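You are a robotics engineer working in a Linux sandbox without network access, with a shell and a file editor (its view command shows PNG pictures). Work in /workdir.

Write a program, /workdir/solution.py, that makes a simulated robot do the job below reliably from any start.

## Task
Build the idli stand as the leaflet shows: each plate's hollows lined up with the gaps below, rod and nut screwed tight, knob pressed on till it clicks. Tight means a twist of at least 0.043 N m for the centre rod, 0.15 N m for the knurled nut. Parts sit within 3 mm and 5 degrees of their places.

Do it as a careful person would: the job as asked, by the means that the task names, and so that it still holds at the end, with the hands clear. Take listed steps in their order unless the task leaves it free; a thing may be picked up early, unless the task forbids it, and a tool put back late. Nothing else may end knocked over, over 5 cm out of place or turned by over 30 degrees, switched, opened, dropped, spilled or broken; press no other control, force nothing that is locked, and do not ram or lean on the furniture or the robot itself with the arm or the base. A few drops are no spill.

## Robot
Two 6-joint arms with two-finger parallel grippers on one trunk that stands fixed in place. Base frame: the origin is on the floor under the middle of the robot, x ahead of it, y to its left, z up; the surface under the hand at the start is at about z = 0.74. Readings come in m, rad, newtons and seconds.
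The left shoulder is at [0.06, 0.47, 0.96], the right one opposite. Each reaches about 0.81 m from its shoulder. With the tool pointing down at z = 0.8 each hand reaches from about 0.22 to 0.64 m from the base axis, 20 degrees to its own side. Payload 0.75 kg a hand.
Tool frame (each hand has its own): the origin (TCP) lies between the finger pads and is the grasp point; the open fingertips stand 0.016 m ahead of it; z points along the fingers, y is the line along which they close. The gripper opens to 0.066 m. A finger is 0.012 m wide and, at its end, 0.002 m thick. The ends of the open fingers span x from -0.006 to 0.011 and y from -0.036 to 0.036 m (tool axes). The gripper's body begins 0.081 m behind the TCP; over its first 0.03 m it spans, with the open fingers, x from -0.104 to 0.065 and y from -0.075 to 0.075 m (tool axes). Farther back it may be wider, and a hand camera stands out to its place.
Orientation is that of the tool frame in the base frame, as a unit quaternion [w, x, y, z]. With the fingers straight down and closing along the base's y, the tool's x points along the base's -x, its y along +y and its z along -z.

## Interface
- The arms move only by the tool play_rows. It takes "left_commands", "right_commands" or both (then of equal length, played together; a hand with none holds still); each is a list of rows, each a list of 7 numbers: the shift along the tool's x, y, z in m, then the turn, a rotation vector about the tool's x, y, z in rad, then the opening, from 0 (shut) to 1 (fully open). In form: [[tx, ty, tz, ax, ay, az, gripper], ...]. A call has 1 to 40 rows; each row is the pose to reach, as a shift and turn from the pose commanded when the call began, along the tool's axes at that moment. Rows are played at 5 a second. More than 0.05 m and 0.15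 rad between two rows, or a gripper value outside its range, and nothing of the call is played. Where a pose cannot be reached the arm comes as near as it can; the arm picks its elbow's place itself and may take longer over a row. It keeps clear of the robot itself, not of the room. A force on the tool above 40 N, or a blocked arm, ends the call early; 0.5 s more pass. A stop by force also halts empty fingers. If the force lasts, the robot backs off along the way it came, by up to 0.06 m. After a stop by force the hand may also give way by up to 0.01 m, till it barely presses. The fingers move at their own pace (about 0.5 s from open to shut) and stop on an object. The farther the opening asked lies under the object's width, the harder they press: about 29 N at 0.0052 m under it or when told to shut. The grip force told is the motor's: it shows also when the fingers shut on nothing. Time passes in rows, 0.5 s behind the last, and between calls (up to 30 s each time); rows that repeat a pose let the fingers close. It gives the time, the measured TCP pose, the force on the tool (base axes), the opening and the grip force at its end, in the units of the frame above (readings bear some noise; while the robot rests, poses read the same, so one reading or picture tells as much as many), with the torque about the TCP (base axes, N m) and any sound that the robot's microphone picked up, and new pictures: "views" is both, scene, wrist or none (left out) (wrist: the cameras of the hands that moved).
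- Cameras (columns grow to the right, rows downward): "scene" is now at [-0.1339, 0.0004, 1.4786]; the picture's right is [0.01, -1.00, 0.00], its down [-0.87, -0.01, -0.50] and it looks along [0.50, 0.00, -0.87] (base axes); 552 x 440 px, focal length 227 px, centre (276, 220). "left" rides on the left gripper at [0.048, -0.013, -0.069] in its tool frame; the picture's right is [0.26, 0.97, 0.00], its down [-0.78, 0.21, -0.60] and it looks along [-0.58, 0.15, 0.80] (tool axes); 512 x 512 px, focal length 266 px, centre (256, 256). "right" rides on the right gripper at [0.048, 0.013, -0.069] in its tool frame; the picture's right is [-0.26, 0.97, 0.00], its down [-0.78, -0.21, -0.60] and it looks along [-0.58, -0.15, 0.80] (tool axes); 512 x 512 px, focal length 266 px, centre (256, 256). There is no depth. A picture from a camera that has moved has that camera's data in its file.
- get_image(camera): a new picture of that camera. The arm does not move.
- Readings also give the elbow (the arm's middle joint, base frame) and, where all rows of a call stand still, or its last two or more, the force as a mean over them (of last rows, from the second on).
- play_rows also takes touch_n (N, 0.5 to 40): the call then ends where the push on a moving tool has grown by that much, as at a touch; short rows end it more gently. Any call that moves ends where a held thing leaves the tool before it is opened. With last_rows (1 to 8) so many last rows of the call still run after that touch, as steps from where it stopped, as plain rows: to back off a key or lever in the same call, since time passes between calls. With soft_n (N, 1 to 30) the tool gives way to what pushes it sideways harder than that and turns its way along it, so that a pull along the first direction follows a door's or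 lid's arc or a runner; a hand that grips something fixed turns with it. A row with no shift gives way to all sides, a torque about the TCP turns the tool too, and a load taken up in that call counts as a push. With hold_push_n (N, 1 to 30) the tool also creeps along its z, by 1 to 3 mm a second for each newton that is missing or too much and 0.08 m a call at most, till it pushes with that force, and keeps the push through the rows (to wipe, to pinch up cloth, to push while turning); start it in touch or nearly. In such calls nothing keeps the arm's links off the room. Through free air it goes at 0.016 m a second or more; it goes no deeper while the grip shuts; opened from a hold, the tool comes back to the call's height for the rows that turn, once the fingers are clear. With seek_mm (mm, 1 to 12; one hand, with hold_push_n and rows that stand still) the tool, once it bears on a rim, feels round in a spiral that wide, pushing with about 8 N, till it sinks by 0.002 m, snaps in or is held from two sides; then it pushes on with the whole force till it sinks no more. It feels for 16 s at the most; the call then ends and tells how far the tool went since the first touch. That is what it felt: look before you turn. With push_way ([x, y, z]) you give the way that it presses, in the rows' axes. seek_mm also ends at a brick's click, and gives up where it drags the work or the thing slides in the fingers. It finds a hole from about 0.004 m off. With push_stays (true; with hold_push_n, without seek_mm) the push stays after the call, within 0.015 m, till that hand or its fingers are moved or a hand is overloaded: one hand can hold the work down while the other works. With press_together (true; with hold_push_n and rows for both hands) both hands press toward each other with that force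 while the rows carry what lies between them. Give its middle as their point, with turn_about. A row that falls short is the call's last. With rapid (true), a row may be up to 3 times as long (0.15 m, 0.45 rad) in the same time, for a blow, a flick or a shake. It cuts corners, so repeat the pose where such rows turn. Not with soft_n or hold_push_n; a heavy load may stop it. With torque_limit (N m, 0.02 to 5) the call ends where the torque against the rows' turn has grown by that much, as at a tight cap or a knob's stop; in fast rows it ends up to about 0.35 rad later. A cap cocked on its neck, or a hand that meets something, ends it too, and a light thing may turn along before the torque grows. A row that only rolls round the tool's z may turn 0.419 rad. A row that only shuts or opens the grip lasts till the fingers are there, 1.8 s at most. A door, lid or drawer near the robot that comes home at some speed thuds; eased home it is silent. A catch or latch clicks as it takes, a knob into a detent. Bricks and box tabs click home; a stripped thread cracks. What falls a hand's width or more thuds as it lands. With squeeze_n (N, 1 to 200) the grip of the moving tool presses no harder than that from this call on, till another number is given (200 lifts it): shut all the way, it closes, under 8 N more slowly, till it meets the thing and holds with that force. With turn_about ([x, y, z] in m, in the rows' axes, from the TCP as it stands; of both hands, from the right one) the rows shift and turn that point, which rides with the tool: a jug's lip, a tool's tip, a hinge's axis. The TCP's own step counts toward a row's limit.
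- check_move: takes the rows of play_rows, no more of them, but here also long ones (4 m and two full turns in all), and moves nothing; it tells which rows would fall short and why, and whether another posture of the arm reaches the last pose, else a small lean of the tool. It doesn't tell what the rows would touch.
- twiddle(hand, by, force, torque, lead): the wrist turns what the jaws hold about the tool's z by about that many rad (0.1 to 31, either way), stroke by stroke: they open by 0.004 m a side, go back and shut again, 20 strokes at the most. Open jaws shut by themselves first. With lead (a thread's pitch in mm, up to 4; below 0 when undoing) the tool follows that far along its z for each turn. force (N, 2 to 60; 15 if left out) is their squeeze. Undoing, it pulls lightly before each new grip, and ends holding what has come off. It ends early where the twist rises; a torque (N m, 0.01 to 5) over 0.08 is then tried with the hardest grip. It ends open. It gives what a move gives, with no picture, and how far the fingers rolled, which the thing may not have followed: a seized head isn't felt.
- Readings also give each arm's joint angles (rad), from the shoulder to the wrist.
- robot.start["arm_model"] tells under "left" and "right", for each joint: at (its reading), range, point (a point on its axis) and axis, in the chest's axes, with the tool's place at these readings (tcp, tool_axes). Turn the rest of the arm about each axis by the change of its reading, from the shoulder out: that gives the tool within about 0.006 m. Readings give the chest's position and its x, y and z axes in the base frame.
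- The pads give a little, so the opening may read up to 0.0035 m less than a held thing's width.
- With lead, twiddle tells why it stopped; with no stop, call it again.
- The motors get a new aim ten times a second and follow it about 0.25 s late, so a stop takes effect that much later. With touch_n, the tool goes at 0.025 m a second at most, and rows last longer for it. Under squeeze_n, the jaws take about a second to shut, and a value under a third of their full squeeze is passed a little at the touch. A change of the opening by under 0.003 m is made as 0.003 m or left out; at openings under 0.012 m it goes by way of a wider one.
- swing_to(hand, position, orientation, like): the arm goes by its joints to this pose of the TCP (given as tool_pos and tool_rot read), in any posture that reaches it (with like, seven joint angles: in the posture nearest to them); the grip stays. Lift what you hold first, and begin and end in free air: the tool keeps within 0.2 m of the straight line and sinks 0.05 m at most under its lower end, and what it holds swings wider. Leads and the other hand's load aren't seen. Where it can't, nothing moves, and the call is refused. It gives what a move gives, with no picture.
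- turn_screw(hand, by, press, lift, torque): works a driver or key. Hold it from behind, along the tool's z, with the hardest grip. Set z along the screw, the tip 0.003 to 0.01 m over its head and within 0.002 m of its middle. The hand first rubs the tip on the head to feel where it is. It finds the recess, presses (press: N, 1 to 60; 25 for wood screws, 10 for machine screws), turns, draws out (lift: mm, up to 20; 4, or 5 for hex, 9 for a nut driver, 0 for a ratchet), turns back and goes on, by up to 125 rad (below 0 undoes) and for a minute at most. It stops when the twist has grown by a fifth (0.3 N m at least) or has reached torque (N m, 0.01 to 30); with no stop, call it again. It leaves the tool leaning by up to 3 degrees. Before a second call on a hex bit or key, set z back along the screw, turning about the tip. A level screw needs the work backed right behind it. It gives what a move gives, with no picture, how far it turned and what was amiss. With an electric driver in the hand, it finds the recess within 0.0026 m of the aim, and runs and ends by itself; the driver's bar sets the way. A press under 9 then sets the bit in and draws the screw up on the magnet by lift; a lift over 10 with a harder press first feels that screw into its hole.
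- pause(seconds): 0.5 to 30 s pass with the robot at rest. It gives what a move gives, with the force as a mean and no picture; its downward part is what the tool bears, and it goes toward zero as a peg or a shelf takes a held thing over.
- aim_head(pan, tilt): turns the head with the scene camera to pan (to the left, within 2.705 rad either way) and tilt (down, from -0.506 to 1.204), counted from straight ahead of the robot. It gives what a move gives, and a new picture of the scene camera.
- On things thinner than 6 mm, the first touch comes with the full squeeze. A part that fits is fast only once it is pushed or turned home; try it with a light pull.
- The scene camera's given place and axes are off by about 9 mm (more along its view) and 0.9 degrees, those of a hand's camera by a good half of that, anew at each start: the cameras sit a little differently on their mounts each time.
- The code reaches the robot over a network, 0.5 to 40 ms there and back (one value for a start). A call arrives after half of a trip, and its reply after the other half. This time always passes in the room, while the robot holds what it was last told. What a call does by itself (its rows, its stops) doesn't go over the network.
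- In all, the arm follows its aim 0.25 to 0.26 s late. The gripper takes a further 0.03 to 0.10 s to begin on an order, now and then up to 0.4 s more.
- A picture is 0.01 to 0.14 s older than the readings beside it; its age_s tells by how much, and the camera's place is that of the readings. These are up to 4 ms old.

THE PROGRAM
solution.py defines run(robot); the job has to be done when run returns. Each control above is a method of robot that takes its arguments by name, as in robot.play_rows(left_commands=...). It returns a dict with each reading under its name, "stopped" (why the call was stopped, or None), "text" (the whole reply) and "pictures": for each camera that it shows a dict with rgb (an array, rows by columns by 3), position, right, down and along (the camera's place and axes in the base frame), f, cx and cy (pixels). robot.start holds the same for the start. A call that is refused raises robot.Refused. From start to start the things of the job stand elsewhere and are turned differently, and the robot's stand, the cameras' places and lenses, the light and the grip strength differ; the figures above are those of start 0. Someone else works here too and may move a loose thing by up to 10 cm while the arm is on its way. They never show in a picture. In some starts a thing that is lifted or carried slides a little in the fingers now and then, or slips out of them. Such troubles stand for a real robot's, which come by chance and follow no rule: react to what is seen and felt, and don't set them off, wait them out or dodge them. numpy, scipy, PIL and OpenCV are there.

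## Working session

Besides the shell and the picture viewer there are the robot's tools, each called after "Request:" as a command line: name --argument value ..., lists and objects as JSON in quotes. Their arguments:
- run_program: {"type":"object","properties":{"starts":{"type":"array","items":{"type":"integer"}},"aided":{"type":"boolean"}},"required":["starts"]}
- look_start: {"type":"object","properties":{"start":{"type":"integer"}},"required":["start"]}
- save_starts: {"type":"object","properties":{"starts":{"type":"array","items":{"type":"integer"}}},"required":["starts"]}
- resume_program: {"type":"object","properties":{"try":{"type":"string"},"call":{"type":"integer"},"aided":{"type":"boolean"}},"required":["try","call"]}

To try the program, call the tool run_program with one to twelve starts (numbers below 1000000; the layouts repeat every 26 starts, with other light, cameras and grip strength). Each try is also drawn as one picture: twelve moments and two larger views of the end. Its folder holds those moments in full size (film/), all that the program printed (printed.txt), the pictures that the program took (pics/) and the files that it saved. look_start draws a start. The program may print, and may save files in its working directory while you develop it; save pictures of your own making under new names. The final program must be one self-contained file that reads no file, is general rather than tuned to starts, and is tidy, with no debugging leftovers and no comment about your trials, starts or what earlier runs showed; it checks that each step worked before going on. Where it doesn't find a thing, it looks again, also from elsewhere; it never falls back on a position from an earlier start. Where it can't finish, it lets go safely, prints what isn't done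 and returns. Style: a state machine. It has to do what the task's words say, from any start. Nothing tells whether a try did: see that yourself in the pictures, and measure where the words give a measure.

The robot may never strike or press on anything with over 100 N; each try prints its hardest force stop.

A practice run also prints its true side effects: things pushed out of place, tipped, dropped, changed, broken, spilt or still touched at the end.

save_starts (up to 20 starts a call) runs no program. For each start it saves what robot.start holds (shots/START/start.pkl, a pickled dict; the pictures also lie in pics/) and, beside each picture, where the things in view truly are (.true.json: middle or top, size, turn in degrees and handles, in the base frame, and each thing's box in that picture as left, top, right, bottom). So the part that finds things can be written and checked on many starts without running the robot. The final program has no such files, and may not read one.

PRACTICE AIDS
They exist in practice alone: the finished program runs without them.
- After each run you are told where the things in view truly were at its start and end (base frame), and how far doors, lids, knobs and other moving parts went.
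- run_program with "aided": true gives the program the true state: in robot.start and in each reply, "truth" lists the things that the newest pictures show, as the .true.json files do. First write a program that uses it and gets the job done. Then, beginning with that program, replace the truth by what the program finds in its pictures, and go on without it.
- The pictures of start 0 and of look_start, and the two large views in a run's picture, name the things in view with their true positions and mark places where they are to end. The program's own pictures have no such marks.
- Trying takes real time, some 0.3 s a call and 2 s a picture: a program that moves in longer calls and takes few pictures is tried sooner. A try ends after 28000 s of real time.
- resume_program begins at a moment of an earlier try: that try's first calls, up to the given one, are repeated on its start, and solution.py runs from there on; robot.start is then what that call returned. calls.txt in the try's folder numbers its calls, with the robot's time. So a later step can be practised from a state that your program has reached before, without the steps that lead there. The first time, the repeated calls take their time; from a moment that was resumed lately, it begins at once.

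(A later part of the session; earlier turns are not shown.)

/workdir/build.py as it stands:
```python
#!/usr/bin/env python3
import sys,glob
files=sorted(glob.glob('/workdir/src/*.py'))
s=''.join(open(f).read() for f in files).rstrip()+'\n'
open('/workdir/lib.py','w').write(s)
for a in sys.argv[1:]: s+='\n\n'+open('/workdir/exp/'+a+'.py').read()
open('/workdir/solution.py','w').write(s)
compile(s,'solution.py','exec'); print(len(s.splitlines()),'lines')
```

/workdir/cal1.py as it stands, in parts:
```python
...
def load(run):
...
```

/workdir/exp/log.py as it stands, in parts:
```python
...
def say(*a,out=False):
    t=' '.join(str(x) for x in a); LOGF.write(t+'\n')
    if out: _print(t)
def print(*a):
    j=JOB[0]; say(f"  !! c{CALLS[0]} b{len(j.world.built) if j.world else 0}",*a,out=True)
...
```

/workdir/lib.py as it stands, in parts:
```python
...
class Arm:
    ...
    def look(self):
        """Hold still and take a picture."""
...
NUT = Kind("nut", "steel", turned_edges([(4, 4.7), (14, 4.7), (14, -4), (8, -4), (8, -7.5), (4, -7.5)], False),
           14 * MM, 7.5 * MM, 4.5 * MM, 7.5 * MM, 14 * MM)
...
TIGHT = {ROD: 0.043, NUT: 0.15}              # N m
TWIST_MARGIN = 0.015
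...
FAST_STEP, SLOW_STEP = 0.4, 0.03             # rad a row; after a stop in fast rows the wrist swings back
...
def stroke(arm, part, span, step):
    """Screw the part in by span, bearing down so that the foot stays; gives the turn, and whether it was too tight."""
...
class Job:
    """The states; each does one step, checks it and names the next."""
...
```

```bash
cd /workdir && cat src/35_parts.py src/37_fit.py
```

```text
# ------------------------------------------------------------------- parts

def ring(count):
    """Level unit vectors, evenly spread."""
    angles = (np.arange(count) + 0.5) * 2 * np.pi / count
    return np.c_[np.cos(angles), np.sin(angles), np.zeros(count)]


def edge_rows(points, first, second, length, crease=True, hole=False):
    """Edge points, each with the normals of the two faces that meet there and the length it stands for."""
    rows = np.zeros((len(points), 12))
    rows[:, :3], rows[:, 3:6], rows[:, 6:9], rows[:, 9:] = points * MM, first, second, (length, crease, hole)
    return rows


def turned_edges(profile, sides=True):
    """The edges of a turned part; its profile (radius, z in mm) runs from the hole's top round to its bottom."""
    profile = np.array(profile, float)
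    normals = unit(np.diff(profile, axis=0)[:, ::-1] * [-1, 1])
    normals = np.vstack([[-1, 0], normals, [-1, 0]])
    rows = []
    for k, (r, z) in enumerate(profile):
        face, other = (normals[k], normals[k + 1]) if k else (normals[1], normals[0])
        last = k == len(profile) - 1
        if r > 0 and (k == 0 or last or face[0] * other[1] - face[1] * other[0] < 0):
            out = ring(int(8 * np.sqrt(r)))
            rows.append(edge_rows(out * r + UP * z, out * face[0] + UP * face[1], out * other[0] + UP * other[1],
                                  2 * np.pi * r / len(out), hole=k == 0 or last))
        if sides and not last and other[0] > 0.9 and k:
            out, half = ring(20), rot_z(np.pi / 20)
            for t in (0.2, 0.5, 0.8):
                r1, z1 = profile[k] + t * (profile[k + 1] - profile[k])
                rows.append(edge_rows(out * r1 * 1.005 + UP * z1, out @ half, out @ half.T,
                                      (z - profile[k + 1, 1]) / 3, crease=False))
    return np.vstack(rows)


def thrice(rows):
    """The same edges at every third of a turn."""
    return np.vstack([np.c_[(rows[:, :9].reshape(-1, 3) @ rot_z(a).T).reshape(-1, 9), rows[:, 9:]]
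                      for a in np.arange(3) * 120 * DEG])


def rim_edges(radius, z, count, hole=False, length=None):
    """The rim of a face that looks up."""
    out = ring(count)
    return edge_rows(out * radius + UP * z, UP, -out if hole else out, length or 2 * np.pi * radius / count, hole=hole)


def plate_edges():
    """The rim, the hub, the hollows and the steam holes between them."""
    holes = np.vstack([[0, 0, 0], ring(6) * 8]) + [-52, 0, -4.7]
    dots = [edge_rows(centre + ring(4) * 1.4, UP, -ring(4), 2.5, hole=True) for centre in holes]
    hollow = edge_rows(ring(26) * 26.5 + [40.5, 0, -4.5], UP, unit(UP - 0.02 * ring(26)), 6.4)
    return np.vstack([rim_edges(4.2, 5.6, 12, hole=True), rim_edges(11, 5.6, 20),
                      rim_edges(74, -3.4, 54, length=3.5), thrice(np.vstack(dots + [hollow]))])


def foot_edges():
    """The top edges of the hub and the legs."""
    leg = [edge_rows(np.array([[x, side * 10, -7.3] for x in range(20, 67, 5)]), UP, [0, side, 0], 5.0) for side in (-1, 1)]
    leg.append(edge_rows(np.array([[68, y, -7.3] for y in (-7.5, -2.5, 2.5, 7.5)]), UP, [1, 0, 0], 5.0))
    return np.vstack([rim_edges(3.9, 6, 12, hole=True), rim_edges(12.2, 6, 24), thrice(np.vstack(leg))])


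def rod_edges():
    """The shaft and the collar."""
    shaft = [turned_edges([(0, z), (4, z), (4, z - 38), (0, z - 38)]) for z in (22, -16, -54, -92)]
    return np.vstack([rows[rows[:, 10] == 0] for rows in shaft] + [turned_edges([(0, -130), (9.5, -130), (9.5, -142), (0, -142)])])


@dataclass(frozen=True, eq=False)
class Kind:
    """A sort of part. Its origin is the middle of the cylinder that the fingers hold."""
    name: str
    finish: str              # steel, brass, black or wood
    edges: np.ndarray
    radius: float            # of that cylinder
    below: float             # from the origin down to the face that seats on the stand
    above: float             # from the origin up to the top
    rest: float              # height of the origin over what the part stands on
    extent: float            # radius of the whole part
    period: float = 0.0      # turn after which it looks the same; 0 if round
    two_ways: bool = False   # fits either way up


FOOT = Kind("foot", "steel", foot_edges(), 12 * MM, 22 * MM, 6 * MM, 22 * MM, 70 * MM, 120 * DEG)
PLATE = Kind("plate", "steel", plate_edges(), 11 * MM, 7 * MM, 6 * MM, 18 * MM, 73 * MM, 120 * DEG)
ROD = Kind("rod", "steel", rod_edges(), 4 * MM, 150 * MM, 35 * MM, 150 * MM, 10 * MM)
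COLLAR = Kind("collar", "steel", ROD.edges, 9.5 * MM, 6 * MM, 6 * MM, 6 * MM, 10 * MM)
SOCKET = Kind("socket", "wood", turned_edges([(9.7, 9), (18.1, 9), (18.1, -9), (0, -9)]),
              18 * MM, 9 * MM, 9 * MM, 9 * MM, 18 * MM)
SLEEVE = Kind("sleeve", "brass", turned_edges([(4.2, 7.4), (7.9, 7.4), (7.9, -7.4), (4.2, -7.4)]),
              8 * MM, 7.5 * MM, 7.5 * MM, 7.5 * MM, 8 * MM, two_ways=True)
WASHER = Kind("washer", "steel", turned_edges([(4.5, 1), (11, 1), (11, -1), (4.5, -1)], False),
              11 * MM, 1 * MM, 1 * MM, 1 * MM, 11 * MM, two_ways=True)
NUT = Kind("nut", "steel", turned_edges([(4, 4.7), (14, 4.7), (14, -4), (8, -4), (8, -7.5), (4, -7.5)], False),
           14 * MM, 7.5 * MM, 4.5 * MM, 7.5 * MM, 14 * MM)
KNOB = Kind("knob", "black", turned_edges([(0, 7), (12, 7), (15, 4), (15, -4.5), (8.6, -6.5), (8.6, -20.5), (3, -20.5)]),
            15 * MM, 20.5 * MM, 6.5 * MM, 20.5 * MM, 15 * MM)


class Part:
    """One thing and its pose; the frame's z is its axis, its x points to a leg or a hollow."""

    def __init__(self, kind, pos, rot=None):
        self.kind, self.pos, self.rot = kind, np.array(pos, float), np.eye(3) if rot is None else rot
        self.score = self.match = 0.0        # how well it showed when last seen: in mm of edge, and out of 1

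    @property
    def axis(self):
        return self.rot[:, 2]

    @property
    def yaw(self):
        return bearing(self.rot[:, 0])

    def spheres(self):
        """Spheres (x, y, z, radius) that fill the part, in its own frame."""
        if self.kind is PLATE:
            sheet = np.vstack([ring(24) * 0.063, ring(14) * 0.044, ring(8) * 0.024]) - 0.008 * UP
            return np.vstack([np.c_[sheet, [0.012] * 46], [0, 0, -0.004, 0.012]])
        if self.kind is FOOT:
            legs = [[*(r * heading(a)[:2]), -0.015, 0.012] for r in (0.022, 0.035, 0.048, 0.06) for a in np.arange(3) * 120 * DEG]
            return np.array(legs + [[0, 0, -0.005, 0.013]])
        if self.kind is ROD:
            return np.array([[0, 0, z, 0.007] for z in np.linspace(-0.143, 0.03, 13)])
        return np.array([[0, 0, 0, self.kind.radius + 2 * MM]])

    def columns(self):
        """Upright cylinders (x, y, radius, top) that cover the part."""
        if self.kind is ROD and self.axis[2] > 0.9:
            return np.array([[*self.pos[:2], 0.006, self.pos[2] + ROD.above]])
        spheres = self.spheres()
        centres = self.pos + spheres[:, :3] @ self.rot.T
        rise = 0.3 if self.kind in (PLATE, FOOT) else 1.0
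        tops = centres[:, 2] + spheres[:, 3] * np.r_[[rise] * (len(spheres) - 1), 0.9]
        return np.c_[centres[:, :2], spheres[:, 3], tops]


LEAFLET_TOP, PEG_TOP = 1.03, 0.764


class World:
    """The board and what lies about on it."""

    def __init__(self, board):
        self.board = board
        self.loose = []                      # parts that lie about
        self.built = []                      # parts of the stand, from the foot up
        self.posts = np.zeros((0, 4))        # the leaflet, the pegs and the rod's socket, as columns
        self.front = 0.0                     # x of the table's front edge

    def inside(self, points):
        """How far these points lie within the board's edge."""
        local = (points[..., :2] - self.board[:2]) @ rot_z(self.board[2])[:2, :2]
        return (FELT_HALF + 4 * MM - np.abs(local)).min(-1)

    def floor(self, points):
        return np.where(self.inside(points) > 0, BOARD_Z, TABLE_Z)

    def resting(self, kind, place, rot):
        """Such a part at this place, let down till it touches the board or the table."""
        if kind.period:
            return Part(kind, at_height(place, self.floor(place) + kind.rest), rot)
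        points = kind.edges[:, :3] @ rot.T + at_height(place, 0)
        return Part(kind, at_height(place, (self.floor(points) - points[:, 2]).max()), rot)

    def widest(self):
        """The topmost wide part of the stand."""
        return [part for part in self.built if part.kind.period][-1]

    def columns(self, ignore=()):
        return np.vstack([self.posts] + [p.columns() for p in self.loose + self.built if p not in ignore])

    def room(self, spheres, columns):
        """The least distance of these spheres from the table and the columns."""
        centres, radii = spheres[:, :3], spheres[:, 3]
        board = np.hypot(np.minimum(self.inside(centres), 0), np.maximum(centres[:, 2] - BOARD_Z, 0))
        floor = np.minimum(board, centres[:, 2] - TABLE_Z)
        aside = np.maximum(flat(centres[:, None, :2] - columns[:, :2]) - columns[:, 2], 0)
        things = np.hypot(aside, np.maximum(centres[:, 2:] - columns[:, 3], 0)).min(1, initial=1.0)
        return float((np.minimum(floor, things) - radii).min())


# ---------------------------------------------------- fitting parts to views

RANDOM = np.random.default_rng(0)
LEAST_MATCH = 0.1                            # a part that matches less is not there


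def ramp(value, zero, one):
    return np.clip((value - zero) / (one - zero), 0, 1)


def layers(view, finish):
    """Three maps of a picture: how much it looks like this finish, its brightness, and where it is unhidden."""
    if finish not in view.maps:
        colours = cv2.GaussianBlur(view.colours(), (0, 0), 0.7) / FELT_COLOUR[1]
        red, green, blue = np.moveaxis(colours, 2, 0)
        most = colours.max(2)
        grey = ramp((most - colours.min(2)) / (most + 0.1), 0.27, 0.12)
        likeness = {"steel": lambda: np.maximum(grey * ramp(most, 0.55, 1.0), view.rgb.min(2) > 240),
                    "black": lambda: np.maximum(grey * ramp(most, 2.0, 1.4), ramp(most, 0.55, 0.35)),
                    "brass": lambda: ramp((blue + 0.05) / (green + 0.05), 0.66, 0.52),
                    "wood": lambda: ramp((red - green) / (red + green + 0.1), -0.08, 0.08)
                    * ramp((blue + 0.05) / (green + 0.05), 0.5, 0.62) * (1 - grey)}[finish]()
        clear = np.zeros(most.shape)
        clear[2:-2, 2:-2] = ~view.hidden[2:-2, 2:-2]
        view.maps[finish] = np.dstack([likeness, colours.mean(2), clear]).astype(np.float32)
    return view.maps[finish]


def outline(kind, view, positions, rots):
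    """A part's edges in a picture, for many poses: pixels, normals, visible lengths and steps in likeness.

    Bare steel shows its own colour only where it mirrors what is above it.
    """
    edges = kind.edges
    points, first, second = edges[:, :3], edges[:, 3:6], edges[:, 6:9]
    crease, hole = edges[:, 10] > 0, edges[:, 11] > 0
    eye = np.einsum("pji,pj->pi", rots, view.pos - positions)
    sight = unit(eye[:, None] - points)
    facing = [(sight * normal).sum(2) for normal in (first, second)]
    seen = [facing[0] > 0.03, (facing[1] > 0.03) & ~hole]
    shows = np.where(crease, seen[0] | seen[1], seen[0] ^ seen[1])
    slim = np.where(hole, facing[0], np.where(seen[0] & seen[1], np.minimum(*facing), 1))
    if kind in (NUT, KNOB):
        reach = -points[:, 2] / np.where(np.abs(sight[..., 2]) > 1e-6, sight[..., 2], 1e-6)
        shows &= (reach < 0) | (flat(points + sight * reach[..., None]) > kind.radius - 0.5 * MM)
    if kind.finish == "steel":
        up = view.up @ rots
        rise = np.einsum("pni,pi->pn", sight, up)
        seen = [s * ramp(2 * f * (up @ n.T) - rise, -0.1, 0.2) for s, f, n in zip(seen, facing, (first, second))]
    across = np.cross(unit(np.cross(first, second)), sight)
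    to_camera = view.axes @ rots
    local = (points - eye[:, None]) @ to_camera.transpose(0, 2, 1)
    level = local[..., :2] / np.maximum(local[..., 2:], 1e-3)
    turned = across @ to_camera.transpose(0, 2, 1)
    normals = unit(turned[..., :2] - level * turned[..., 2:])
    lengths = shows * ramp(slim, 0.1, 0.3) * edges[:, 9] * np.linalg.norm(across, axis=2)
    return view.centre + view.f * level, normals, lengths, seen[0] * 1.0 - seen[1]


def scores(kind, views, positions, rots, reach):
    """For many poses, the length of edge that the pictures bear out, and the most that they could."""
    gained, possible = np.zeros(len(positions)), np.zeros(len(positions))
    for view, first in itertools.product(views, range(0, len(positions), 150)):
        batch = slice(first, first + 150)
        pixels, normals, lengths, steps = outline(kind, view, positions[batch], rots[batch])
        gap = normals * max(1.2, reach * view.f / np.linalg.norm(positions[0] - view.pos))
        inner, outer = (sample(layers(view, kind.finish), pixels + sign * gap) for sign in (-1, 1))
        lengths = lengths * inner[..., 2] * outer[..., 2]
        contrast = np.abs(inner[..., 1] - outer[..., 1]) / (inner[..., 1] + outer[..., 1] + 0.2)
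        worth = steps * (inner[..., 0] - outer[..., 0]) - view.toll * np.abs(steps) + 0.6 * contrast / (contrast + 0.1) - 0.2
        gained[batch] += (lengths * worth).sum(1)
        possible[batch] += (lengths * (0.75 * np.abs(steps) + 0.3)).sum(1)
    return gained, possible


def moved(positions, rots, changes):
    """Poses after shifts, tips about the base's x and y, and turns about their own axes."""
    tips, turns = (Rotation.from_rotvec(changes[:, 3:] * which).as_matrix() for which in ([1, 1, 0], [0, 0, 1]))
    return positions + changes[:, :3], tips @ rots @ turns


def search(guesses, views, spread, count=400):
    """The best pose within about this spread of one of the guesses."""
    kind, spread = guesses[0].kind, np.asarray(spread, float)
    positions, rots = np.array([g.pos for g in guesses]), np.array([g.rot for g in guesses])
    picks = np.arange(count) % len(guesses)
    changes = RANDOM.uniform(-1, 1, (count, 6)) * spread * (np.arange(count) >= len(guesses))[:, None]
    step = np.minimum(spread / 2, [2.5 * MM] * 3 + [0.2, 0.2, 0.06])
    for reach, keep in zip(np.array([2.2, 1.8, 1.5, 1.2, 1.0, 0.8, 0.6, 0.5]) * MM, (24, 16, 12, 10, 8, 6, 4, 1)):
        positions, rots = moved(positions[picks], rots[picks], changes)
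        best = np.argsort(-scores(kind, views, positions, rots, reach)[0])[:keep]
        picks = np.tile(best, 120 // keep)
        changes = RANDOM.normal(size=(len(picks), 6)) * step * (reach / (2.2 * MM)) ** 1.3
        changes[:keep] = 0
    return rated(Part(kind, positions[best[0]], rots[best[0]]), views)


def rated(part, views):
    gained, possible = scores(part.kind, views, part.pos[None], part.rot[None], 0.6 * MM)
    part.score, part.match = gained[0], gained[0] / max(possible[0], 40.0)
    return part


def polish(part, views, doubt, prior=None):
    """Fit the part's edges to a fraction of a pixel; doubt says how far it may leave the prior pose."""
    kind, prior, doubt = part.kind, prior or part, np.maximum(doubt, 1e-6)
    tip = np.cross(prior.axis, part.axis)
    change = np.r_[part.pos - prior.pos, tip[:2], vector_of((rot_of(tip) @ prior.rot).T @ part.rot)[2]]
    change = change * (doubt > 1e-6)
    nudges = np.vstack([np.zeros(6), np.eye(6) * 1e-5])
    for reach in (2.0, 1.5, 1.0):
        rows, misses, weights = [], [], []
        for view in views:
            pixels, normals, lengths, steps = outline(kind, view, *moved(prior.pos, prior.rot, change + nudges))
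            image = layers(view, kind.finish)
            inner, outer = (sample(image, pixels[0] + sign * 2 * normals[0]) for sign in (-1, 1))
            way = normals[0] * np.where(outer[:, 1] > inner[:, 1], 1, -1)[:, None]
            offsets, slopes = rising_edges(image[..., 1].copy(), pixels[0], way, reach)
            strength = np.clip(slopes / (inner[:, 1] + outer[:, 1] + 0.2) / 0.05, 0, 1)
            rows.append(((pixels[1:] - pixels[0]) * way).sum(2).T / 1e-5)
            misses.append(offsets)
            weights.append(np.minimum(lengths[0], 1) * inner[:, 2] * outer[:, 2] * strength ** 2
                           * (0.3 + 0.7 * np.abs(steps[0])))
        rows, misses, weights, step = np.vstack(rows), np.concatenate(misses), np.concatenate(weights), np.zeros(6)
        for _ in range(4):
            weighted = rows.T * weights / (1 + ((misses - rows @ step) / (0.4 * reach)) ** 2)
            step = np.linalg.solve(weighted @ rows + np.diag(doubt ** -2), weighted @ misses - change / doubt ** 2)
        change = change + step
    positions, rots = moved(prior.pos, prior.rot, change[None])
    return rated(Part(kind, positions[0], rots[0]), views)
```

```bash
cd /workdir && cat src/38_find.py src/15_view.py; cat verdict.py; cat lv.py; cat exp/log.py
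```

```text
# ------------------------------------------------------------ finding parts

CELL = 2 * MM
LYING = [rot_z(a) @ rot_y(tilt) for tilt in np.arange(30, 151, 30) * DEG for a in np.arange(12) * 30 * DEG]
UPSIDE_DOWN = rot_y(np.pi)
TURNS = [rot_z(a) for a in np.arange(0, 120, 5) * DEG]
GREY = (WASHER, NUT, KNOB)                   # these take a close look to tell apart


class Map:
    """The table from above, put together from pictures."""
    CORNER = np.array([-0.23, -0.54])

    def __init__(self, world, views):
        self.world, self.layers, self.axes = world, {}, rot_z(world.board[2])[:2, :2]
        level = (np.moveaxis(np.mgrid[:280, :540], 0, 2) * CELL + self.CORNER) @ self.axes.T + world.board[:2]
        self.points = np.dstack([level, world.floor(level) + 12 * MM]).astype(np.float32)
        self.sources = [(view, view.project(self.points).astype(np.float32),
                         np.float32((view.pos[2] - BOARD_Z) / ((view.pos - self.points) ** 2).sum(2))) for view in views]

    def likeness(self, finish):
        if finish not in self.layers:
            total, weights = 0.0, 1e-3
            for view, pixels, weight in self.sources:
                seen = sample(layers(view, finish), pixels)
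                view.maps.clear()
                total, weights = total + weight * seen[..., 2] * seen[..., 0], weights + weight * seen[..., 2]
            self.layers[finish] = (total / weights).astype(np.float32)
        return self.layers[finish]

    def uncovered(self, columns, margin=3 * MM):
        free = np.ones(self.points.shape[:2], np.uint8)
        cells = ((columns[:, :2] - self.world.board[:2]) @ self.axes - self.CORNER) / CELL
        for (row, column), radius in zip(cells, (columns[:, 2] + margin) / CELL):
            cv2.circle(free, (round(column), round(row)), round(radius), 0, -1)
        return free > 0

    def spots(self, likeness, within, circles, count, least, turns=(0.0,)):
        """Up to count places, each with a turn, where this footprint of circles stands out."""
        grid = np.moveaxis(np.mgrid[-42:43, -42:43], 0, 2) * CELL
        ratings = []
        for turn in turns:
            centres = circles[:, :2] @ rot_z(turn - self.world.board[2])[:2, :2].T
            distance = (flat(grid[:, :, None] - centres) - circles[:, 2]).min(2)
            inside, around = distance < -2 * MM, np.abs(distance - 5 * MM) < 2.5 * MM
            ratings.append(cv2.filter2D(likeness.astype(np.float32), -1, inside / inside.sum() - around / around.sum()))
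        rating, found = np.max(ratings, axis=0) * within, []
        while len(found) < count and rating.max() > least:
            cell = np.unravel_index(rating.argmax(), rating.shape)
            found.append((self.points[cell].astype(float), turns[np.argmax([r[cell] for r in ratings])]))
            rating[flat(self.points - self.points[cell]) < 1.3 * (flat(circles) + circles[:, 2]).max() + 3 * MM] = 0
        return found

    def sightings(self, kind, count):
        """What looks like a part of this kind and is not a known thing."""
        world, ahead = self.world, self.points[..., 0]
        likeness = np.maximum(self.likeness("steel"), self.likeness("black")) if kind in GREY else self.likeness(kind.finish)
        likeness = likeness * self.uncovered(world.columns(), 4 * MM) * (ahead > world.front - 0.02 * (kind is SLEEVE))
        within = world.inside(self.points) > 0.02 if kind is SOCKET else ahead < world.board[0] + 0.24
        circles = np.array([[0, 0, kind.extent + 2 * MM]]) if kind is not FOOT else Part(kind, UP).columns()
        turns = np.arange(0, 120, 8) * DEG if kind is FOOT else (0.0,)
        found = self.spots(likeness, within, circles, count, 0.3 if kind.period else 0.15, turns)
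        return [world.resting(kind, place, rot_z(turn)) for place, turn in found]

    def table_front(self):
        """The x at which the wood begins."""
        wooden = np.median(self.likeness("wood"), axis=1) > 0.5
        return self.points[wooden.argmax(), :, 0].mean() + 2 * MM

    def leaflet(self):
        """Columns along the front of the tall, pale thing behind the board."""
        pale = (self.likeness("steel") > 0.5) & self.uncovered(self.world.columns(), 8 * MM)
        pale = ndimage.binary_opening(pale & (self.points[..., 0] > self.world.board[0] + FELT_HALF[0]), np.ones((12, 20)))
        fronts = [self.points[strip.argmax(), 8 * k] for k, strip in enumerate(pale.T[::8]) if strip.any()]
        return np.array([[x + 0.02, y, 0.02, LEAFLET_TOP] for x, y, _ in fronts]).reshape(-1, 4)

    def pegs(self):
        """Columns for the small wooden pegs on the felt."""
        free = (self.world.inside(self.points) > 15 * MM) & self.uncovered(self.world.columns(), 7 * MM)
        found = self.spots(self.likeness("wood"), free, np.array([[0, 0, 5 * MM]]), 12, 0.13)
        return np.array([[x, y, 4 * MM, PEG_TOP] for (x, y, _), _ in found]).reshape(-1, 4)


def hide(view, parts, margin=7 * MM):
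    """Mark the pixels that these parts cover as hidden."""
    mask = view.hidden.astype(np.uint8)
    for part in parts:
        spheres = part.spheres()
        centres = part.pos + spheres[:, :3] @ part.rot.T
        depths = (centres - view.pos) @ view.axes[2]
        for pixel, depth, radius in zip(view.project(centres), depths, spheres[:, 3] + margin):
            if depth > 0.03:
                cv2.circle(mask, pixel.round().astype(int).tolist(), int(1.3 * view.f * radius / depth) + 2, 1, -1)
    view.hidden, view.maps = mask > 0, {}


def level_fit(part, view):
    """The foot or a plate as the picture shows it: level, at its known height, near its place and in any turn."""
    seen = search([Part(part.kind, part.pos, rot) for rot in TURNS], [view], [0.008, 0.008, 0, 0, 0, 0.05], 2000)
    return polish(seen, [view], [0.003, 0.003, 0.4 * MM, 0, 0, 0.1])


def locate(world, kind, place, views, within=6 * MM):
    """The pose, among all that such a part can lie in about this place, that best explains the views."""
    upright = world.resting(kind, place, np.eye(3))
    if kind.period:
        level = search([Part(kind, upright.pos, rot) for rot in TURNS], views, [within, within, 0, 0, 0, 0.05], 1500)
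        tipped = search([level], views, [0.004, 0.004, 0.008, 0.22, 0.22, 0.2], 1500)
    else:
        guesses = [upright] + [Part(kind, at_height(place, PEG_TOP - 1 * MM))] * (kind is WASHER)
        level = search(guesses, views, [within, within, 0, 0, 0, 0], 300)
        guesses = guesses if kind in (WASHER, SOCKET) else [world.resting(kind, place, rot) for rot in LYING + [UPSIDE_DOWN] * 4]
        tipped = search(guesses, views, [within, within, 0.003, 0.25, 0.25, 0], 4000)
    turn = 0.1 * (kind.period > 0)
    level = polish(level, views, [0.003, 0.003, 0.4 * MM, 0, 0, turn])
    tipped = polish(tipped, views, [0.003, 0.003, 0.002, 0.1, 0.1, turn])
    return tipped if tipped.score > 1.1 * level.score + 3 else level


# ---------------------------------------------------------------- pictures

def camera_axes(picture):
    u, _, v = np.linalg.svd([picture["right"], picture["down"], picture["along"]])
    return u @ v


def sample(image, pixels):
    """The image's values at these pixel positions."""
    pixels = np.asarray(pixels, np.float32) - 0.5
    grid = pixels.reshape(-1, pixels.shape[-2], 2)
    values = cv2.remap(image, grid[..., 0], grid[..., 1], cv2.INTER_LINEAR, borderMode=cv2.BORDER_REPLICATE)
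    return values.reshape(pixels.shape[:-1] + image.shape[2:])


def rising_edges(image, pixels, normals, reach):
    """Along each normal, the offset and the slope of the steepest rise."""
    steps = np.arange(-reach - 1, reach + 1.01, 0.5)
    values = sample(image, pixels[:, None] + normals[:, None] * steps[:, None])
    slopes = values[:, 2:] - values[:, :-2]
    best = slopes[:, 1:-1].argmax(1) + 1
    before, peak, after = (slopes[np.arange(len(best)), best + k] for k in (-1, 0, 1))
    fraction = np.clip((before - after) / (2 * (before - 2 * peak + after) - 1e-9), -1, 1)
    return steps[best + 1] + 0.5 * fraction, peak


class View:
    """A picture and the pose of its camera."""

    def __init__(self, picture, pos, axes):
        self.rgb = picture["rgb"]
        self.f, self.centre = picture["f"], np.array([picture["cx"], picture["cy"]])
        self.pos, self.axes, self.up = pos, axes, UP
        self.arm = self.q = self.hidden = None
        self.maps = {}
        self.toll = 0.25                     # what an edge costs where the part doesn't stand out by its colour

    def project(self, points):
        local = (points - self.pos) @ self.axes.T
        return self.centre + self.f * local[..., :2] / np.maximum(local[..., 2:], 1e-3)

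    def shows(self, points, margin=3):
        pixels = self.project(points)
        return np.all((pixels > margin) & (pixels < 2 * self.centre - margin), axis=-1)

    def colours(self):
        """The picture without its camera's colour cast."""
        return (self.rgb * self.arm.gains).astype(np.float32)

    def rays(self, pixels):
        level = (np.asarray(pixels) - self.centre) / self.f
        return level @ self.axes[:2] + self.axes[2]

    def at_level(self, pixels, z):
        """Where the rays through these pixels meet the height z."""
        rays = self.rays(pixels)
        return self.pos + rays * (z - self.pos[2]) / np.minimum(rays[..., 2:], -1e-3)


import pickle,sys,glob,re
def wrap(a,p=120): return (a+p/2)%p-p/2
for R in sorted(glob.glob('/workdir/runs/%s_*'%sys.argv[1]),key=lambda r:int(r.split('start')[-1])):
    try: D=pickle.load(open(R+'/log.pkl','rb'))
    except Exception as e: print(R,e); continue
    last={}
    T=next((e['truth'] for e in D['views'][::-1] if e['truth']),[])
    foot=[t for t in T if 'foot' in t['name']]; P=sorted([t for t in T if 'plate' in t['name'] and t['centre'][2]>.785],key=lambda t:t['centre'][2])
    ys=[t['yaw'] for t in P]; txt=''
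    if foot and ys: txt='p1-foot %.0f | '%wrap(ys[0]-foot[0]['yaw'])
    txt+=' '.join('%.0f'%wrap(b-a-60) for a,b in zip(ys,ys[1:]))
    for n in ('rod','nut','knob'): txt+=''.join(' %s %.0f'%(n,t['foot_top_z'][1]*1e3) for t in T if n in t['name'])
    L=open(R+'/log.txt').read().splitlines()
    print(R.split('/')[-1],txt,L[-1])
exec(open('/workdir/dv.py').read())
import io,base64
_s=open('/workdir/exp/log.py').read(); G=globals()
exec(_s[_s.index('def thaw'):_s.index('def after')])
Job.unchecked=None
class Run:
    def __init__(s,run):
        s.R='/workdir/runs/'+run+'/'; s.D=pickle.load(open(s.R+'log.pkl','rb')); s.E=s.D['views']
        F=[f for f in sorted(glob.glob(s.R+'pics/*.png'),key=lambda f:int(f.split('/')[-1].split('_')[0])) if 'scene' not in f and '/000_' not in f]
        s.F=F[len(F)-len(s.E):]
    def job(s,call): return thaw(s.D['ckpt'][call][1],None)
    def __getitem__(s,n):
        e=s.E[n]; j=thaw(e['job'],None); a=j.arms[SIDES.index(e['side'])]; assert e['side'] in s.F[n]
        v=View(dict(rgb=cv2.imread(s.F[n])[...,::-1].copy(),f=e['f'],cx=256,cy=256),*a.camera_at(e['q']))
        v.arm,v.q,v.job,v.e,v.gap,v.tag=a,e['q'],j,e,e['gap'],str(n); v.hidden=finger_mask(v,e['gap']); v.tool=a.pose_at(v.q); return v
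    def tour(s,first=0):
        j=thaw(s.E[first+16]['job'],None); V=[s[n] for n in range(first,first+16)]
        for v in V: v.arm=j.arms[SIDES.index(v.arm.side)]; v.pos,v.axes=v.arm.camera_at(v.q); v.hidden=finger_mask(v)
        return V
def circ(p,r,z,n=24): return p.pos+(ring(n)*r*MM+UP*z*MM)@p.rot.T
# ---- dev harness
import resource,pickle,io,base64,traceback,sys,time
np.set_printoptions(precision=1,suppress=True,linewidth=190)
FORCES=[]; CALLS=[0]; NPIC=[0]; LOGV=[]; CKPT={}; JOB=[None]; G=globals(); LOGF=open('log.txt','w',buffering=1)
_print=print
def say(*a,out=False):
    t=' '.join(str(x) for x in a); LOGF.write(t+'\n')
    if out: _print(t)
def print(*a):
    j=JOB[0]; say(f"  !! c{CALLS[0]} b{len(j.world.built) if j.world else 0}",*a,out=True)
class Wrap:
    def __init__(s,r): s.r=r; s.start=r.start; s.Refused=r.Refused; s.last=r.start
    def __getattr__(s,n):
        f=getattr(s.r,n)
        def g(**k):
            if CALLS[0]>1400: say('CALL CAP',out=True); raise Halt
            CALLS[0]+=1; r=f(**k); s.last=r if 'clock' in r else s.last
            if 'clock' in r: FORCES.append((CALLS[0],n,[h for h in SIDES if h+'_commands' in k],r['stopped'],{h:np.r_[np.delete(r[h+'_joint angles'],2),r[h+'_wrist_force'],r[h+'_ft_torque'],r[h+'_tool_pos']] for h in SIDES}))
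            x=' / '.join(l for l in r['text'].splitlines() if not l.startswith(('left','right','chest','head','clock','stops so')))
            if x or r['stopped']: say('      >>',x[:300])
            return r
        return g
class Pk(pickle.Pickler):
    def persistent_id(s,o):
        if isinstance(o,Wrap): return 'robot'
        if isinstance(o,Kind): return o.name.upper()
        if isinstance(o,type) and G.get(o.__name__) is o: return o.__name__
        if isinstance(o,dict) and 'clock' in o: return 'reply'
        if isinstance(o,View): return 'none'
def freeze(o):
    b=io.BytesIO(); Pk(b).dump(o); return b.getvalue()
def thaw(b,robot):
    u=pickle.Unpickler(io.BytesIO(b)); u.persistent_load=lambda n:{'robot':robot,'reply':robot and robot.start,'none':None}[n] if n.islower() else G[n]; return u.load()
def dsc(p):
    t=angle_between(p.axis,UP)/DEG
    return f"{p.kind.name} {p.pos/MM} y{p.yaw/DEG:.0f}"+(f" t{t:.0f}@{bearing(p.axis)/DEG:.0f}" if t>.5 else '')+f" m{p.match:.2f}"
def pitch_of(h): return np.arctan2(-h.rot[0,2],-h.rot[2,2])
def after(owner,name,f):
    get,put=(G.get,G.__setitem__) if owner is None else (lambda n:getattr(owner,n),lambda n,v:setattr(owner,n,v))
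    try: old=get(name)
    except AttributeError: return
    if old is None: return
    def new(*a,**k):
        r=old(*a,**k); f(r,*a,**k); return r
    put(name,new)
def tru(r,near=None):
    for t in r.get('truth') or []:
        if near is None or flat(np.array(t['centre'])-near)<.04 and 'board' not in t['name']: say('        T',t['name'][-6:],(np.array(t['centre'])/MM).round().astype(int),t['yaw'],t['tilt'],t['foot_top_z'])
def _look(v,a):
    j=JOB[0]; LOGV.append(dict(n=NPIC[0],side=a.side,q=v.q,f=v.f,gap=a.gap,state=j.state_name,job=freeze(j),truth=a.reply.get('truth'),call=CALLS[0])); say('    pic',NPIC[0],a.side[0]); NPIC[0]+=1
after(Arm,'look',_look)
def ft(a): return f"F{np.array(a.reply.get(a.side+'_mean force',a.reply[a.side+'_wrist_force']))} Tz{a.reply[a.side+'_ft_torque'][2]:.2f} gap{a.gap/MM:.1f} fg{a.reply[a.side+'_finger_force']}"
STEPS=[]
after(Arm,'line',lambda r,a,pos,rot,**k:k.get('free',True) or STEPS.append('%.0f:%.0f/%.0f'%(a.pos[2]/MM,(a.pos[2]-pos[2])/MM,a.push)))
after(None,'lower',lambda r,a,pos,rot,*x,**k:(say('    lower z%.1f'%(pos[2]/MM),r,(a.pos-pos)/MM,*STEPS),STEPS.clear()))
after(None,'seen_hold',lambda r,h,v:say('    hold',r.pos/MM,'by',(r.pos-h.pos)/MM,vector_of(r.rot@h.rot.T)/DEG,'m%.2f'%r.match,err(carried(r,v.arm.pos,v.arm.rot),v.arm.reply)))
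after(Arm,'settle',lambda r,a,pos,rot,**k:say('    settle',r/MM,'%.1fdeg'%(np.linalg.norm(vector_of(rot@a.rot.T))/DEG)))
after(Arm,'grip',lambda r,a,o,**k:say('    grip %.0f z%.1f'%(o/MM,a.pos[2]/MM),ft(a)))
after(None,'swivel',lambda r,a,c,s,**k:say('    swivel',s,r,a.pos/MM,ft(a)))
after(Arm,'roll',lambda r,a,o,*x,**k:o>0 and say('    roll %.2f -> %.2f'%(o,a.rolled),a.pos/MM,ft(a)))
after(None,'travel',lambda r,a,w,q,*k:say('    travel miss',(a.pos-a.pose_at(q)[0])/MM) if np.linalg.norm(a.pos-a.pose_at(q)[0])>.005 else None)
def err(p,reply):
    T=[t for t in reply.get('truth') or [] if p.kind.name in t['name'] and not (p.kind is ROD and 'board' in t['name'])]
    if not T: return ''
    def c(t): return np.array(t['centre'])+(.0135*heading((t['yaw']+90)*DEG) if p.kind is FOOT else 0)
    t=min(T,key=lambda t:np.linalg.norm((c(t)-p.pos+[0,0,.006*(p.kind is PLATE)])*[1,1,.5]))
    y=f" dy{wrap(p.yaw/DEG-t['yaw']-(90 if p.kind is PLATE else -90),120):.0f}" if p.kind.period else ''
    return f" ERR {((p.pos-c(t))/MM)[:2]}{y} tt{t['tilt']} z{t['foot_top_z']}"
after(Job,'sight',lambda r,j,p,v,*k:say('    saw',dsc(p),err(p,v[-1].arm.reply)))
after(Job,'see_stand',lambda r,j,a,*x,**k:(say('    stand',dsc(r),err(r,a.reply),'mis%.1f'%(j.misturn()/DEG)),VERBOSE and tru(a.reply,r.pos)))
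after(Job,'choose',lambda r,j:j.plan and say('    plan',j.plan.arm.side,dsc(j.plan.part),'pitch %.2f cost %.1f'%(pitch_of(j.plan.hold),j.plan.cost),'' if j.plan.final else 'aside '+dsc(j.plan.goal)))
after(None,'calibrate',lambda r,*a:say('    calibrated',r[0]/MM,'%.2f'%r[1]))
after(Job,'survey',lambda r,j:[say('    found',dsc(p)) for p in j.world.loose])
VERBOSE=False; RESUME=None; STOP=lambda j,s:False
def dump(): pickle.dump(dict(views=LOGV,ckpt=CKPT,forces=FORCES),open('log.pkl','wb'))
class Halt(BaseException): pass
def hook(name):
    old=getattr(Job,name)
    def new(j):
        j.state_name=name; n=len(j.world.built) if j.world else 0
        CKPT[CALLS[0]]=CKPT.get(CALLS[0]) or (name,freeze(j)); say(f"{j.robot.last['clock']:.0f}s call {CALLS[0]} {name.upper()} built {n}")
        if name=='choose': dump()
        if STOP(j,name): raise Halt
        return old(j)
    setattr(Job,name,new)
def run(robot):
    for s in State:
        if hasattr(Job,s.name.lower()) and s.name!='DONE': hook(s.name.lower())
    robot=Wrap(robot); t0=time.process_time()
    try:
        if RESUME:
            CALLS[0]=RESUME[0]; JOB[0]=j=thaw(base64.b64decode(RESUME[2]),robot)
            for a in j.arms: a.note(robot.start)
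            G.get('PREP',lambda j:None)(j)
            j.run(State[RESUME[1].upper()])
        else: JOB[0]=j=Job(robot); j.state_name=''; j.run()
    except Halt: pass
    except Exception: say(traceback.format_exc()[-700:],out=True)
    say('END built',len(j.world.built) if j.world else 0,'calls',CALLS[0],'pics',NPIC[0],'clock %.0f cpu %.0f mem %d'%(robot.last['clock'],time.process_time()-t0,resource.getrusage(0).ru_maxrss//1024),out=True)
    dump()
```

```bash
cd /workdir && cat > yawh.py <<'E'
import pickle,sys
def wrap(a,p=120): return (a+p/2)%p-p/2
for R in sys.argv[1:]:
    D=pickle.load(open('runs/%s/log.pkl'%R,'rb')); print(R); prev=None
    for e in D['views']:
        T=e['truth'] or []
        foot=[t for t in T if 'foot' in t['name']]; P=sorted([t for t in T if 'plate' in t['name'] and t['centre'][2]>.785],key=lambda t:t['centre'][2])
        if not foot: continue
        P=[p for p in P if abs(p['centre'][0]-foot[0]['centre'][0])<.03 and abs(p['centre'][1]-foot[0]['centre'][1])<.03 and p['centre'][2]<.92]
        rod=[t for t in T if 'rod' in t['name'] and 'board' not in t['name']]
        s=(foot[0]['yaw'],rod[0]['yaw'] if rod else None,[p['yaw'] for p in P])
        if P and s!=prev: print('  ',e['n'],e['call'],e['state'],s,'d %.0f'%wrap(P[0]['yaw']-foot[0]['yaw']))
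        prev=s
E
python3 yawh.py 046_start13 046_start19 | cut -c1-150
```

```text
046_start13
   42 266 inspect (-110.0, -95.0, [-109.0]) d 1
   50 357 inspect (-110.0, -95.0, [-109.0, 70.0]) d 1
   54 395 inspect (-110.0, -95.0, [-109.0, 69.0]) d 1
   58 435 inspect (-110.0, -95.0, [-109.0, 69.0, 10.0]) d 1
   67 526 inspect (-110.0, -95.0, [-109.0, 69.0, 10.0, -175.0]) d 1
   70 548 inspect (-110.0, -95.0, [-109.0, 69.0, 10.0, -168.0]) d 1
   79 631 inspect (-110.0, -95.0, [-109.0, 69.0, 10.0, -168.0, 130.0]) d 1
   84 674 inspect (-110.0, -95.0, [-109.0, 70.0, 10.0, -168.0, 130.0]) d 1
   89 712 inspect (-110.0, -95.0, [-109.0, 70.0, 10.0, -168.0, 131.0]) d 1
   112 790 inspect (-110.0, -94.0, [-109.0, 70.0, 10.0, -168.0, 131.0]) d 1
   113 894 inspect (-110.0, -102.0, [-116.0, 62.0, 2.0, -176.0, 122.0]) d -6
046_start19
   42 307 inspect (-32.0, -97.0, [-151.0]) d 1
   46 357 inspect (-32.0, -96.0, [-151.0]) d 1
   51 404 inspect (-32.0, -96.0, [-151.0, -94.0]) d 1
   60 487 inspect (-32.0, -96.0, [-151.0, -94.0, -152.0]) d 1
   69 571 inspect (-32.0, -97.0, [-151.0, -95.0, -152.0, 27.0]) d 1
   78 657 inspect (-32.0, -97.0, [-151.0, -95.0, -153.0, 27.0, -31.0]) d 1
   83 699 inspect (-32.0, -97.0, [-151.0, -95.0, -152.0, 27.0, -31.0]) d 1
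   86 714 thread (-32.0, -97.0, [-151.0, -95.0, -153.0, 27.0, -31.0]) d 1
   87 735 inspect (-32.0, -97.0, [-151.0, -95.0, -152.0, 27.0, -31.0]) d 1
   91 768 inspect (-32.0, -97.0, [-151.0, -95.0, -152.0, 28.0, -31.0]) d 1
   93 853 inspect (-32.0, -101.0, [-156.0, -99.0, -157.0, 22.0, -37.0]) d -4
```

```bash
cd /workdir && cat > rodh.py <<'E'
import pickle,sys,glob
def wrap(a,p=360): return (a+p/2)%p-p/2
for R in sorted(sum((glob.glob('runs/%s*'%a) for a in sys.argv[1:]),[])):
    try: D=pickle.load(open(R+'/log.pkl','rb'))
    except Exception: continue
    out=[]; prev=None; ps=None
    for e in D['views']:
        T=e['truth'] or []
        foot=[t for t in T if 'foot' in t['name']]
        rod=[t for t in T if 'rod' in t['name'] and 'board' not in t['name']]
        if not foot or not rod or not .950<rod[0]['foot_top_z'][1]<.966 or abs(foot[0]['centre'][0]-rod[0]['centre'][0])>.03: continue
        s=wrap(rod[0]['yaw']-foot[0]['yaw'])
        if prev is None or abs(s-prev)>1.5 or e['state']=='tighten_rod': out.append('%s:%.0f'%(e['state'][:9],s)); prev=s
    print(R[5:],' '.join(out),'| last %.0f'%s if out else '')
E
python3 rodh.py 045 046; grep -n "swivel\|roll" runs/046_start13/log.txt | tail -32 | cut -c1-170
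```

```text
045_start1  
045_start16 screw:151 tighten_r:154 inspect:150 | last 150
045_start19 screw:-68 tighten_r:-57 inspect:-66 | last -67
045_start20 screw:179 tighten_r:-169 inspect:177 | last 177
045_start3 screw:67 tighten_r:89 inspect:81 | last 81
045_start7 screw:-52 tighten_r:-38 inspect:-52 | last -53
045_start8 screw:-87 tighten_r:-84 inspect:-88 | last -88
045_start9 screw:51 tighten_r:61 inspect:51 | last 51
046_start1 screw:98 survey:-142 tighten_r:120 inspect:100 | last 100
046_start10 screw:108 tighten_r:150 tighten_r:115 inspect:108 | last 109
046_start13 screw:9 tighten_r:24 inspect:15 inspect:8 | last 8
046_start14 screw:-52 tighten_r:-44 inspect:-52 | last -52
046_start15 screw:-19 tighten_r:-12 inspect:-18 | last -18
046_start17 screw:-107 tighten_r:-101 inspect:-109 | last -108
046_start19 screw:-69 tighten_r:-54 inspect:-65 inspect:-69 | last -69
046_start20 screw:173 tighten_r:179 tighten_r:173 | last 173
046_start21 screw:-70 tighten_r:-60 inspect:-68 | last -68
046_start25 screw:-70 tighten_r:-53 inspect:-71 | last -71
046_start3 screw:67 tighten_r:94 inspect:71 | last 72
046_start5 screw:-61 tighten_r:-40 inspect:-56 inspect:-60 | last -60
89:    roll 5.40 -> 2.71 [456.2 121.6 947.9] F[-10.2   8.1   3.5] Tz0.03 gap7.0 fg28.9
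93:    roll 5.40 -> 2.71 [456.4 121.9 946.7] F[-1.8  1.4  5.1] Tz0.02 gap7.0 fg28.9
97:    roll 5.40 -> 2.71 [457.1 121.5 946.3] F[-1.7  2.1  6.6] Tz-0.02 gap7.0 fg29.1
101:    roll 5.40 -> 2.71 [457.  121.4 945.7] F[ 6.1 -5.7 13.3] Tz0.02 gap7.0 fg28.5
105:    roll 5.40 -> 2.71 [456.2 121.9 943.3] F[ 8.2 -5.7 11.9] Tz-0.03 gap7.0 fg28.4
109:    roll 5.40 -> 2.71 [457.  122.  943.2] F[-3.9  4.3  6. ] Tz0.03 gap7.0 fg28.9
113:    roll 5.32 -> 2.62 [456.7 121.7 942.2] F[ 4. -4. 11.] Tz0.04 gap7.0 fg29.0
122:    swivel 0.75 True [448.4 114.4 792.6] F[-4.8  5.8  0.6] Tz-0.02 gap17.9 fg29.4
123:    swivel 0.15 False [447.9 115.8 793.3] F[ 10.4 -10.7   4.2] Tz0.23 gap17.9 fg28.9
470:    roll 5.40 -> 2.70 [460.  119.4 957.3] F[ 6.7 -4.5 13.4] Tz0.04 gap26.9 fg28.8
474:    roll 5.40 -> 2.70 [459.5 119.7 957. ] F[-2.1  1.2  9.3] Tz0.04 gap26.9 fg28.9
478:    roll 5.40 -> 2.71 [459.1 119.6 955.9] F[ 4.3 -2.9 14.3] Tz0.01 gap26.1 fg29.2
482:    roll 5.40 -> 2.71 [458.8 120.  954.3] F[-2.2  2.1  7.6] Tz0.02 gap26.5 fg29.2
486:    roll 5.40 -> 2.71 [458.7 119.5 953.5] F[-3.9  2.5  7.9] Tz0.05 gap26.9 fg29.4
490:    roll 5.40 -> 2.71 [458.9 119.7 952.1] F[-4.9  5.6  5.1] Tz0.00 gap26.1 fg29.6
494:    roll 5.34 -> 2.63 [459.3 119.6 950.9] F[ 0.2 -0.2  8.5] Tz0.09 gap26.1 fg28.7
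500:    roll 1.17 -> -1.69 [458.2 119.1 950.9] F[-11.2   8.9  -0.2] Tz-0.02 gap26.1 fg29.3
505:    roll 1.17 -> -2.63 [458.9 119.3 951.7] F[ 0.  -0.3  1.1] Tz0.02 gap26.1 fg29.2
```

```bash
cd /workdir && cat > nuth.py <<'E'
import pickle,sys,glob,re
def wrap(a,p=360): return (a+p/2)%p-p/2
for R in sorted(sum((glob.glob('runs/%s*'%a) for a in sys.argv[1:]),[])):
    try: D=pickle.load(open(R+'/log.pkl','rb'))
    except Exception: continue
    out=[]; prev=None; first=None
    for e in D['views']:
        T=e['truth'] or []
        nut=[t for t in T if 'nut' in t['name']]
        rod=[t for t in T if 'rod' in t['name'] and 'board' not in t['name']]
        if not nut or not rod or not .93<nut[0]['foot_top_z'][1]<.96 or abs(nut[0]['centre'][0]-rod[0]['centre'][0])>.003: continue
        s=wrap(nut[0]['yaw']-rod[0]['yaw']); first=s if first is None else first
        if prev is None or abs(s-prev)>1.5: out.append('%s:%.0f(z%.0f)'%(e['state'][:9],wrap(first-s),nut[0]['foot_top_z'][1]*1e3)); prev=s
    if out: print(R[5:],' '.join(out),re.findall(r'roll 1.17 -> (\S+)',open(R+'/log.txt').read()))
E
python3 nuth.py 045 046; ls runs/046_start13; tail -30 runs/046_start13/calls.txt | head -5; cat runs/046_start13/printed.txt
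```

```text
045_start16 inspect:0(z952) inspect:46(z944) ['-1.73', '-2.61']
045_start7 inspect:0(z952) inspect:15(z944) ['-2.42', '-2.61']
045_start8 inspect:0(z952) inspect:54(z944) ['-1.77', '-2.70']
045_start9 inspect:0(z952) inspect:21(z944) ['-2.26', '-2.60']
046_start1 inspect:0(z952) inspect:42(z944) ['-1.93', '-2.77']
046_start10 inspect:0(z952) inspect:36(z944) ['-1.57', '-2.62', '-2.59']
046_start13 inspect:0(z952) inspect:40(z944) ['-1.69', '-2.63']
046_start14 inspect:0(z952) inspect:19(z944) ['-2.13', '-2.65']
046_start15 inspect:0(z952) inspect:31(z944) ['-2.12', '-2.60']
046_start17 inspect:0(z952) inspect:27(z944) ['-2.23', '-2.65']
046_start19 inspect:0(z952) inspect:35(z944) ['-1.97', '-2.51']
046_start20 inspect:0(z952) inspect:13(z944) ['-2.46', '-2.66']
046_start25 inspect:0(z952) inspect:26(z944) ['-2.23', '-2.56']
046_start5 inspect:0(z952) inspect:16(z944) ['-2.32', '-2.60']
calls.txt
film
film.png
log.pkl
log.txt
pics
printed.txt
solution.py
913 1641.5 s play_rows
914 1642.4 s play_rows
915 1643.3 s play_rows
916 1644.2 s play_rows
917 1645.2 s play_rows
  !! c712 b13 CHOOSE: no nut is to be seen
END built 15 calls 942 pics 118 clock 1677 cpu 176 mem 204
```

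```bash
cd /workdir
cat exp/e1.py; cat mkres.py; grep -n "TIGHTEN" runs/046_start20/log.txt runs/046_start1/log.txt runs/046_start5/log.txt runs/046_start13/log.txt
cat > exp/e2.py <<'E'
def yaws(arm):
    arm.look(); T=arm.reply['truth']
    g=lambda n:[t['yaw'] for t in T if n in t['name'] and 'board' not in t['name']]
    return 'nut-rod %.0f rod %s plates %s foot %s'%((g('nut')[0]-g('rod')[0]+180)%360-180,g('rod'),g('plate'),g('foot'))
def tighten_nut(j):
    nut,arm=j.world.built[-1],j.working
    say('Y',yaws(arm),out=True)
    for lim in (.09,.12,.15,.165,.18,.21,.24,.27,.30):
        TIGHT[NUT]=lim-TWIST_MARGIN
        r=stroke(arm,nut,39*SLOW_STEP,SLOW_STEP)
        say('Y',lim,'%.2f'%r[0],r[1],yaws(arm),arm.heard,out=True)
    raise Halt
Job.tighten_nut=tighten_nut
E
```

```text
STOP=lambda j,s: s in ('inspect','survey','tighten_rod')
N=[0]
def _g(r,a,o,**k):
    a.look(); tru(a.reply,a.pos); N[0]+=1
    if N[0]>3: raise Halt
after(Arm,'grip',_g)
after(Arm,'settle',lambda r,a,*x,**k:(a.look(),tru(a.reply,a.pos),say(a.pos/MM,a.q)))
#!/usr/bin/env python3
# usage: mkres.py RUN CALL [state] -> exp/res.py
import sys,glob,pickle,base64
R=glob.glob('/workdir/runs/'+sys.argv[1]+'/log.pkl')[0]; C=pickle.load(open(R,'rb'))['ckpt']; c=int(sys.argv[2]); n,b=C[c]
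open('/workdir/exp/res.py','w').write('RESUME=%r\n'%((c,sys.argv[3] if len(sys.argv)>3 else n,base64.b64encode(b).decode()),)); print(R,c,n)
runs/046_start20/log.txt:127:393s call 224 TIGHTEN_ROD built 2
runs/046_start20/log.txt:507:1558s call 882 TIGHTEN_NUT built 14
runs/046_start1/log.txt:153:487s call 247 TIGHTEN_ROD built 2
runs/046_start1/log.txt:524:1661s call 945 TIGHTEN_NUT built 14
runs/046_start5/log.txt:128:395s call 198 TIGHTEN_ROD built 2
runs/046_start5/log.txt:462:1352s call 762 TIGHTEN_NUT built 14
runs/046_start13/log.txt:115:407s call 195 TIGHTEN_ROD built 2
runs/046_start13/log.txt:496:1556s call 866 TIGHTEN_NUT built 14
```

```bash
cd /workdir && ./mkres.py 046_start20 882 && ./build.py log res e2
```

```text
/workdir/runs/046_start20/log.pkl 882 tighten_nut
2201 lines
```

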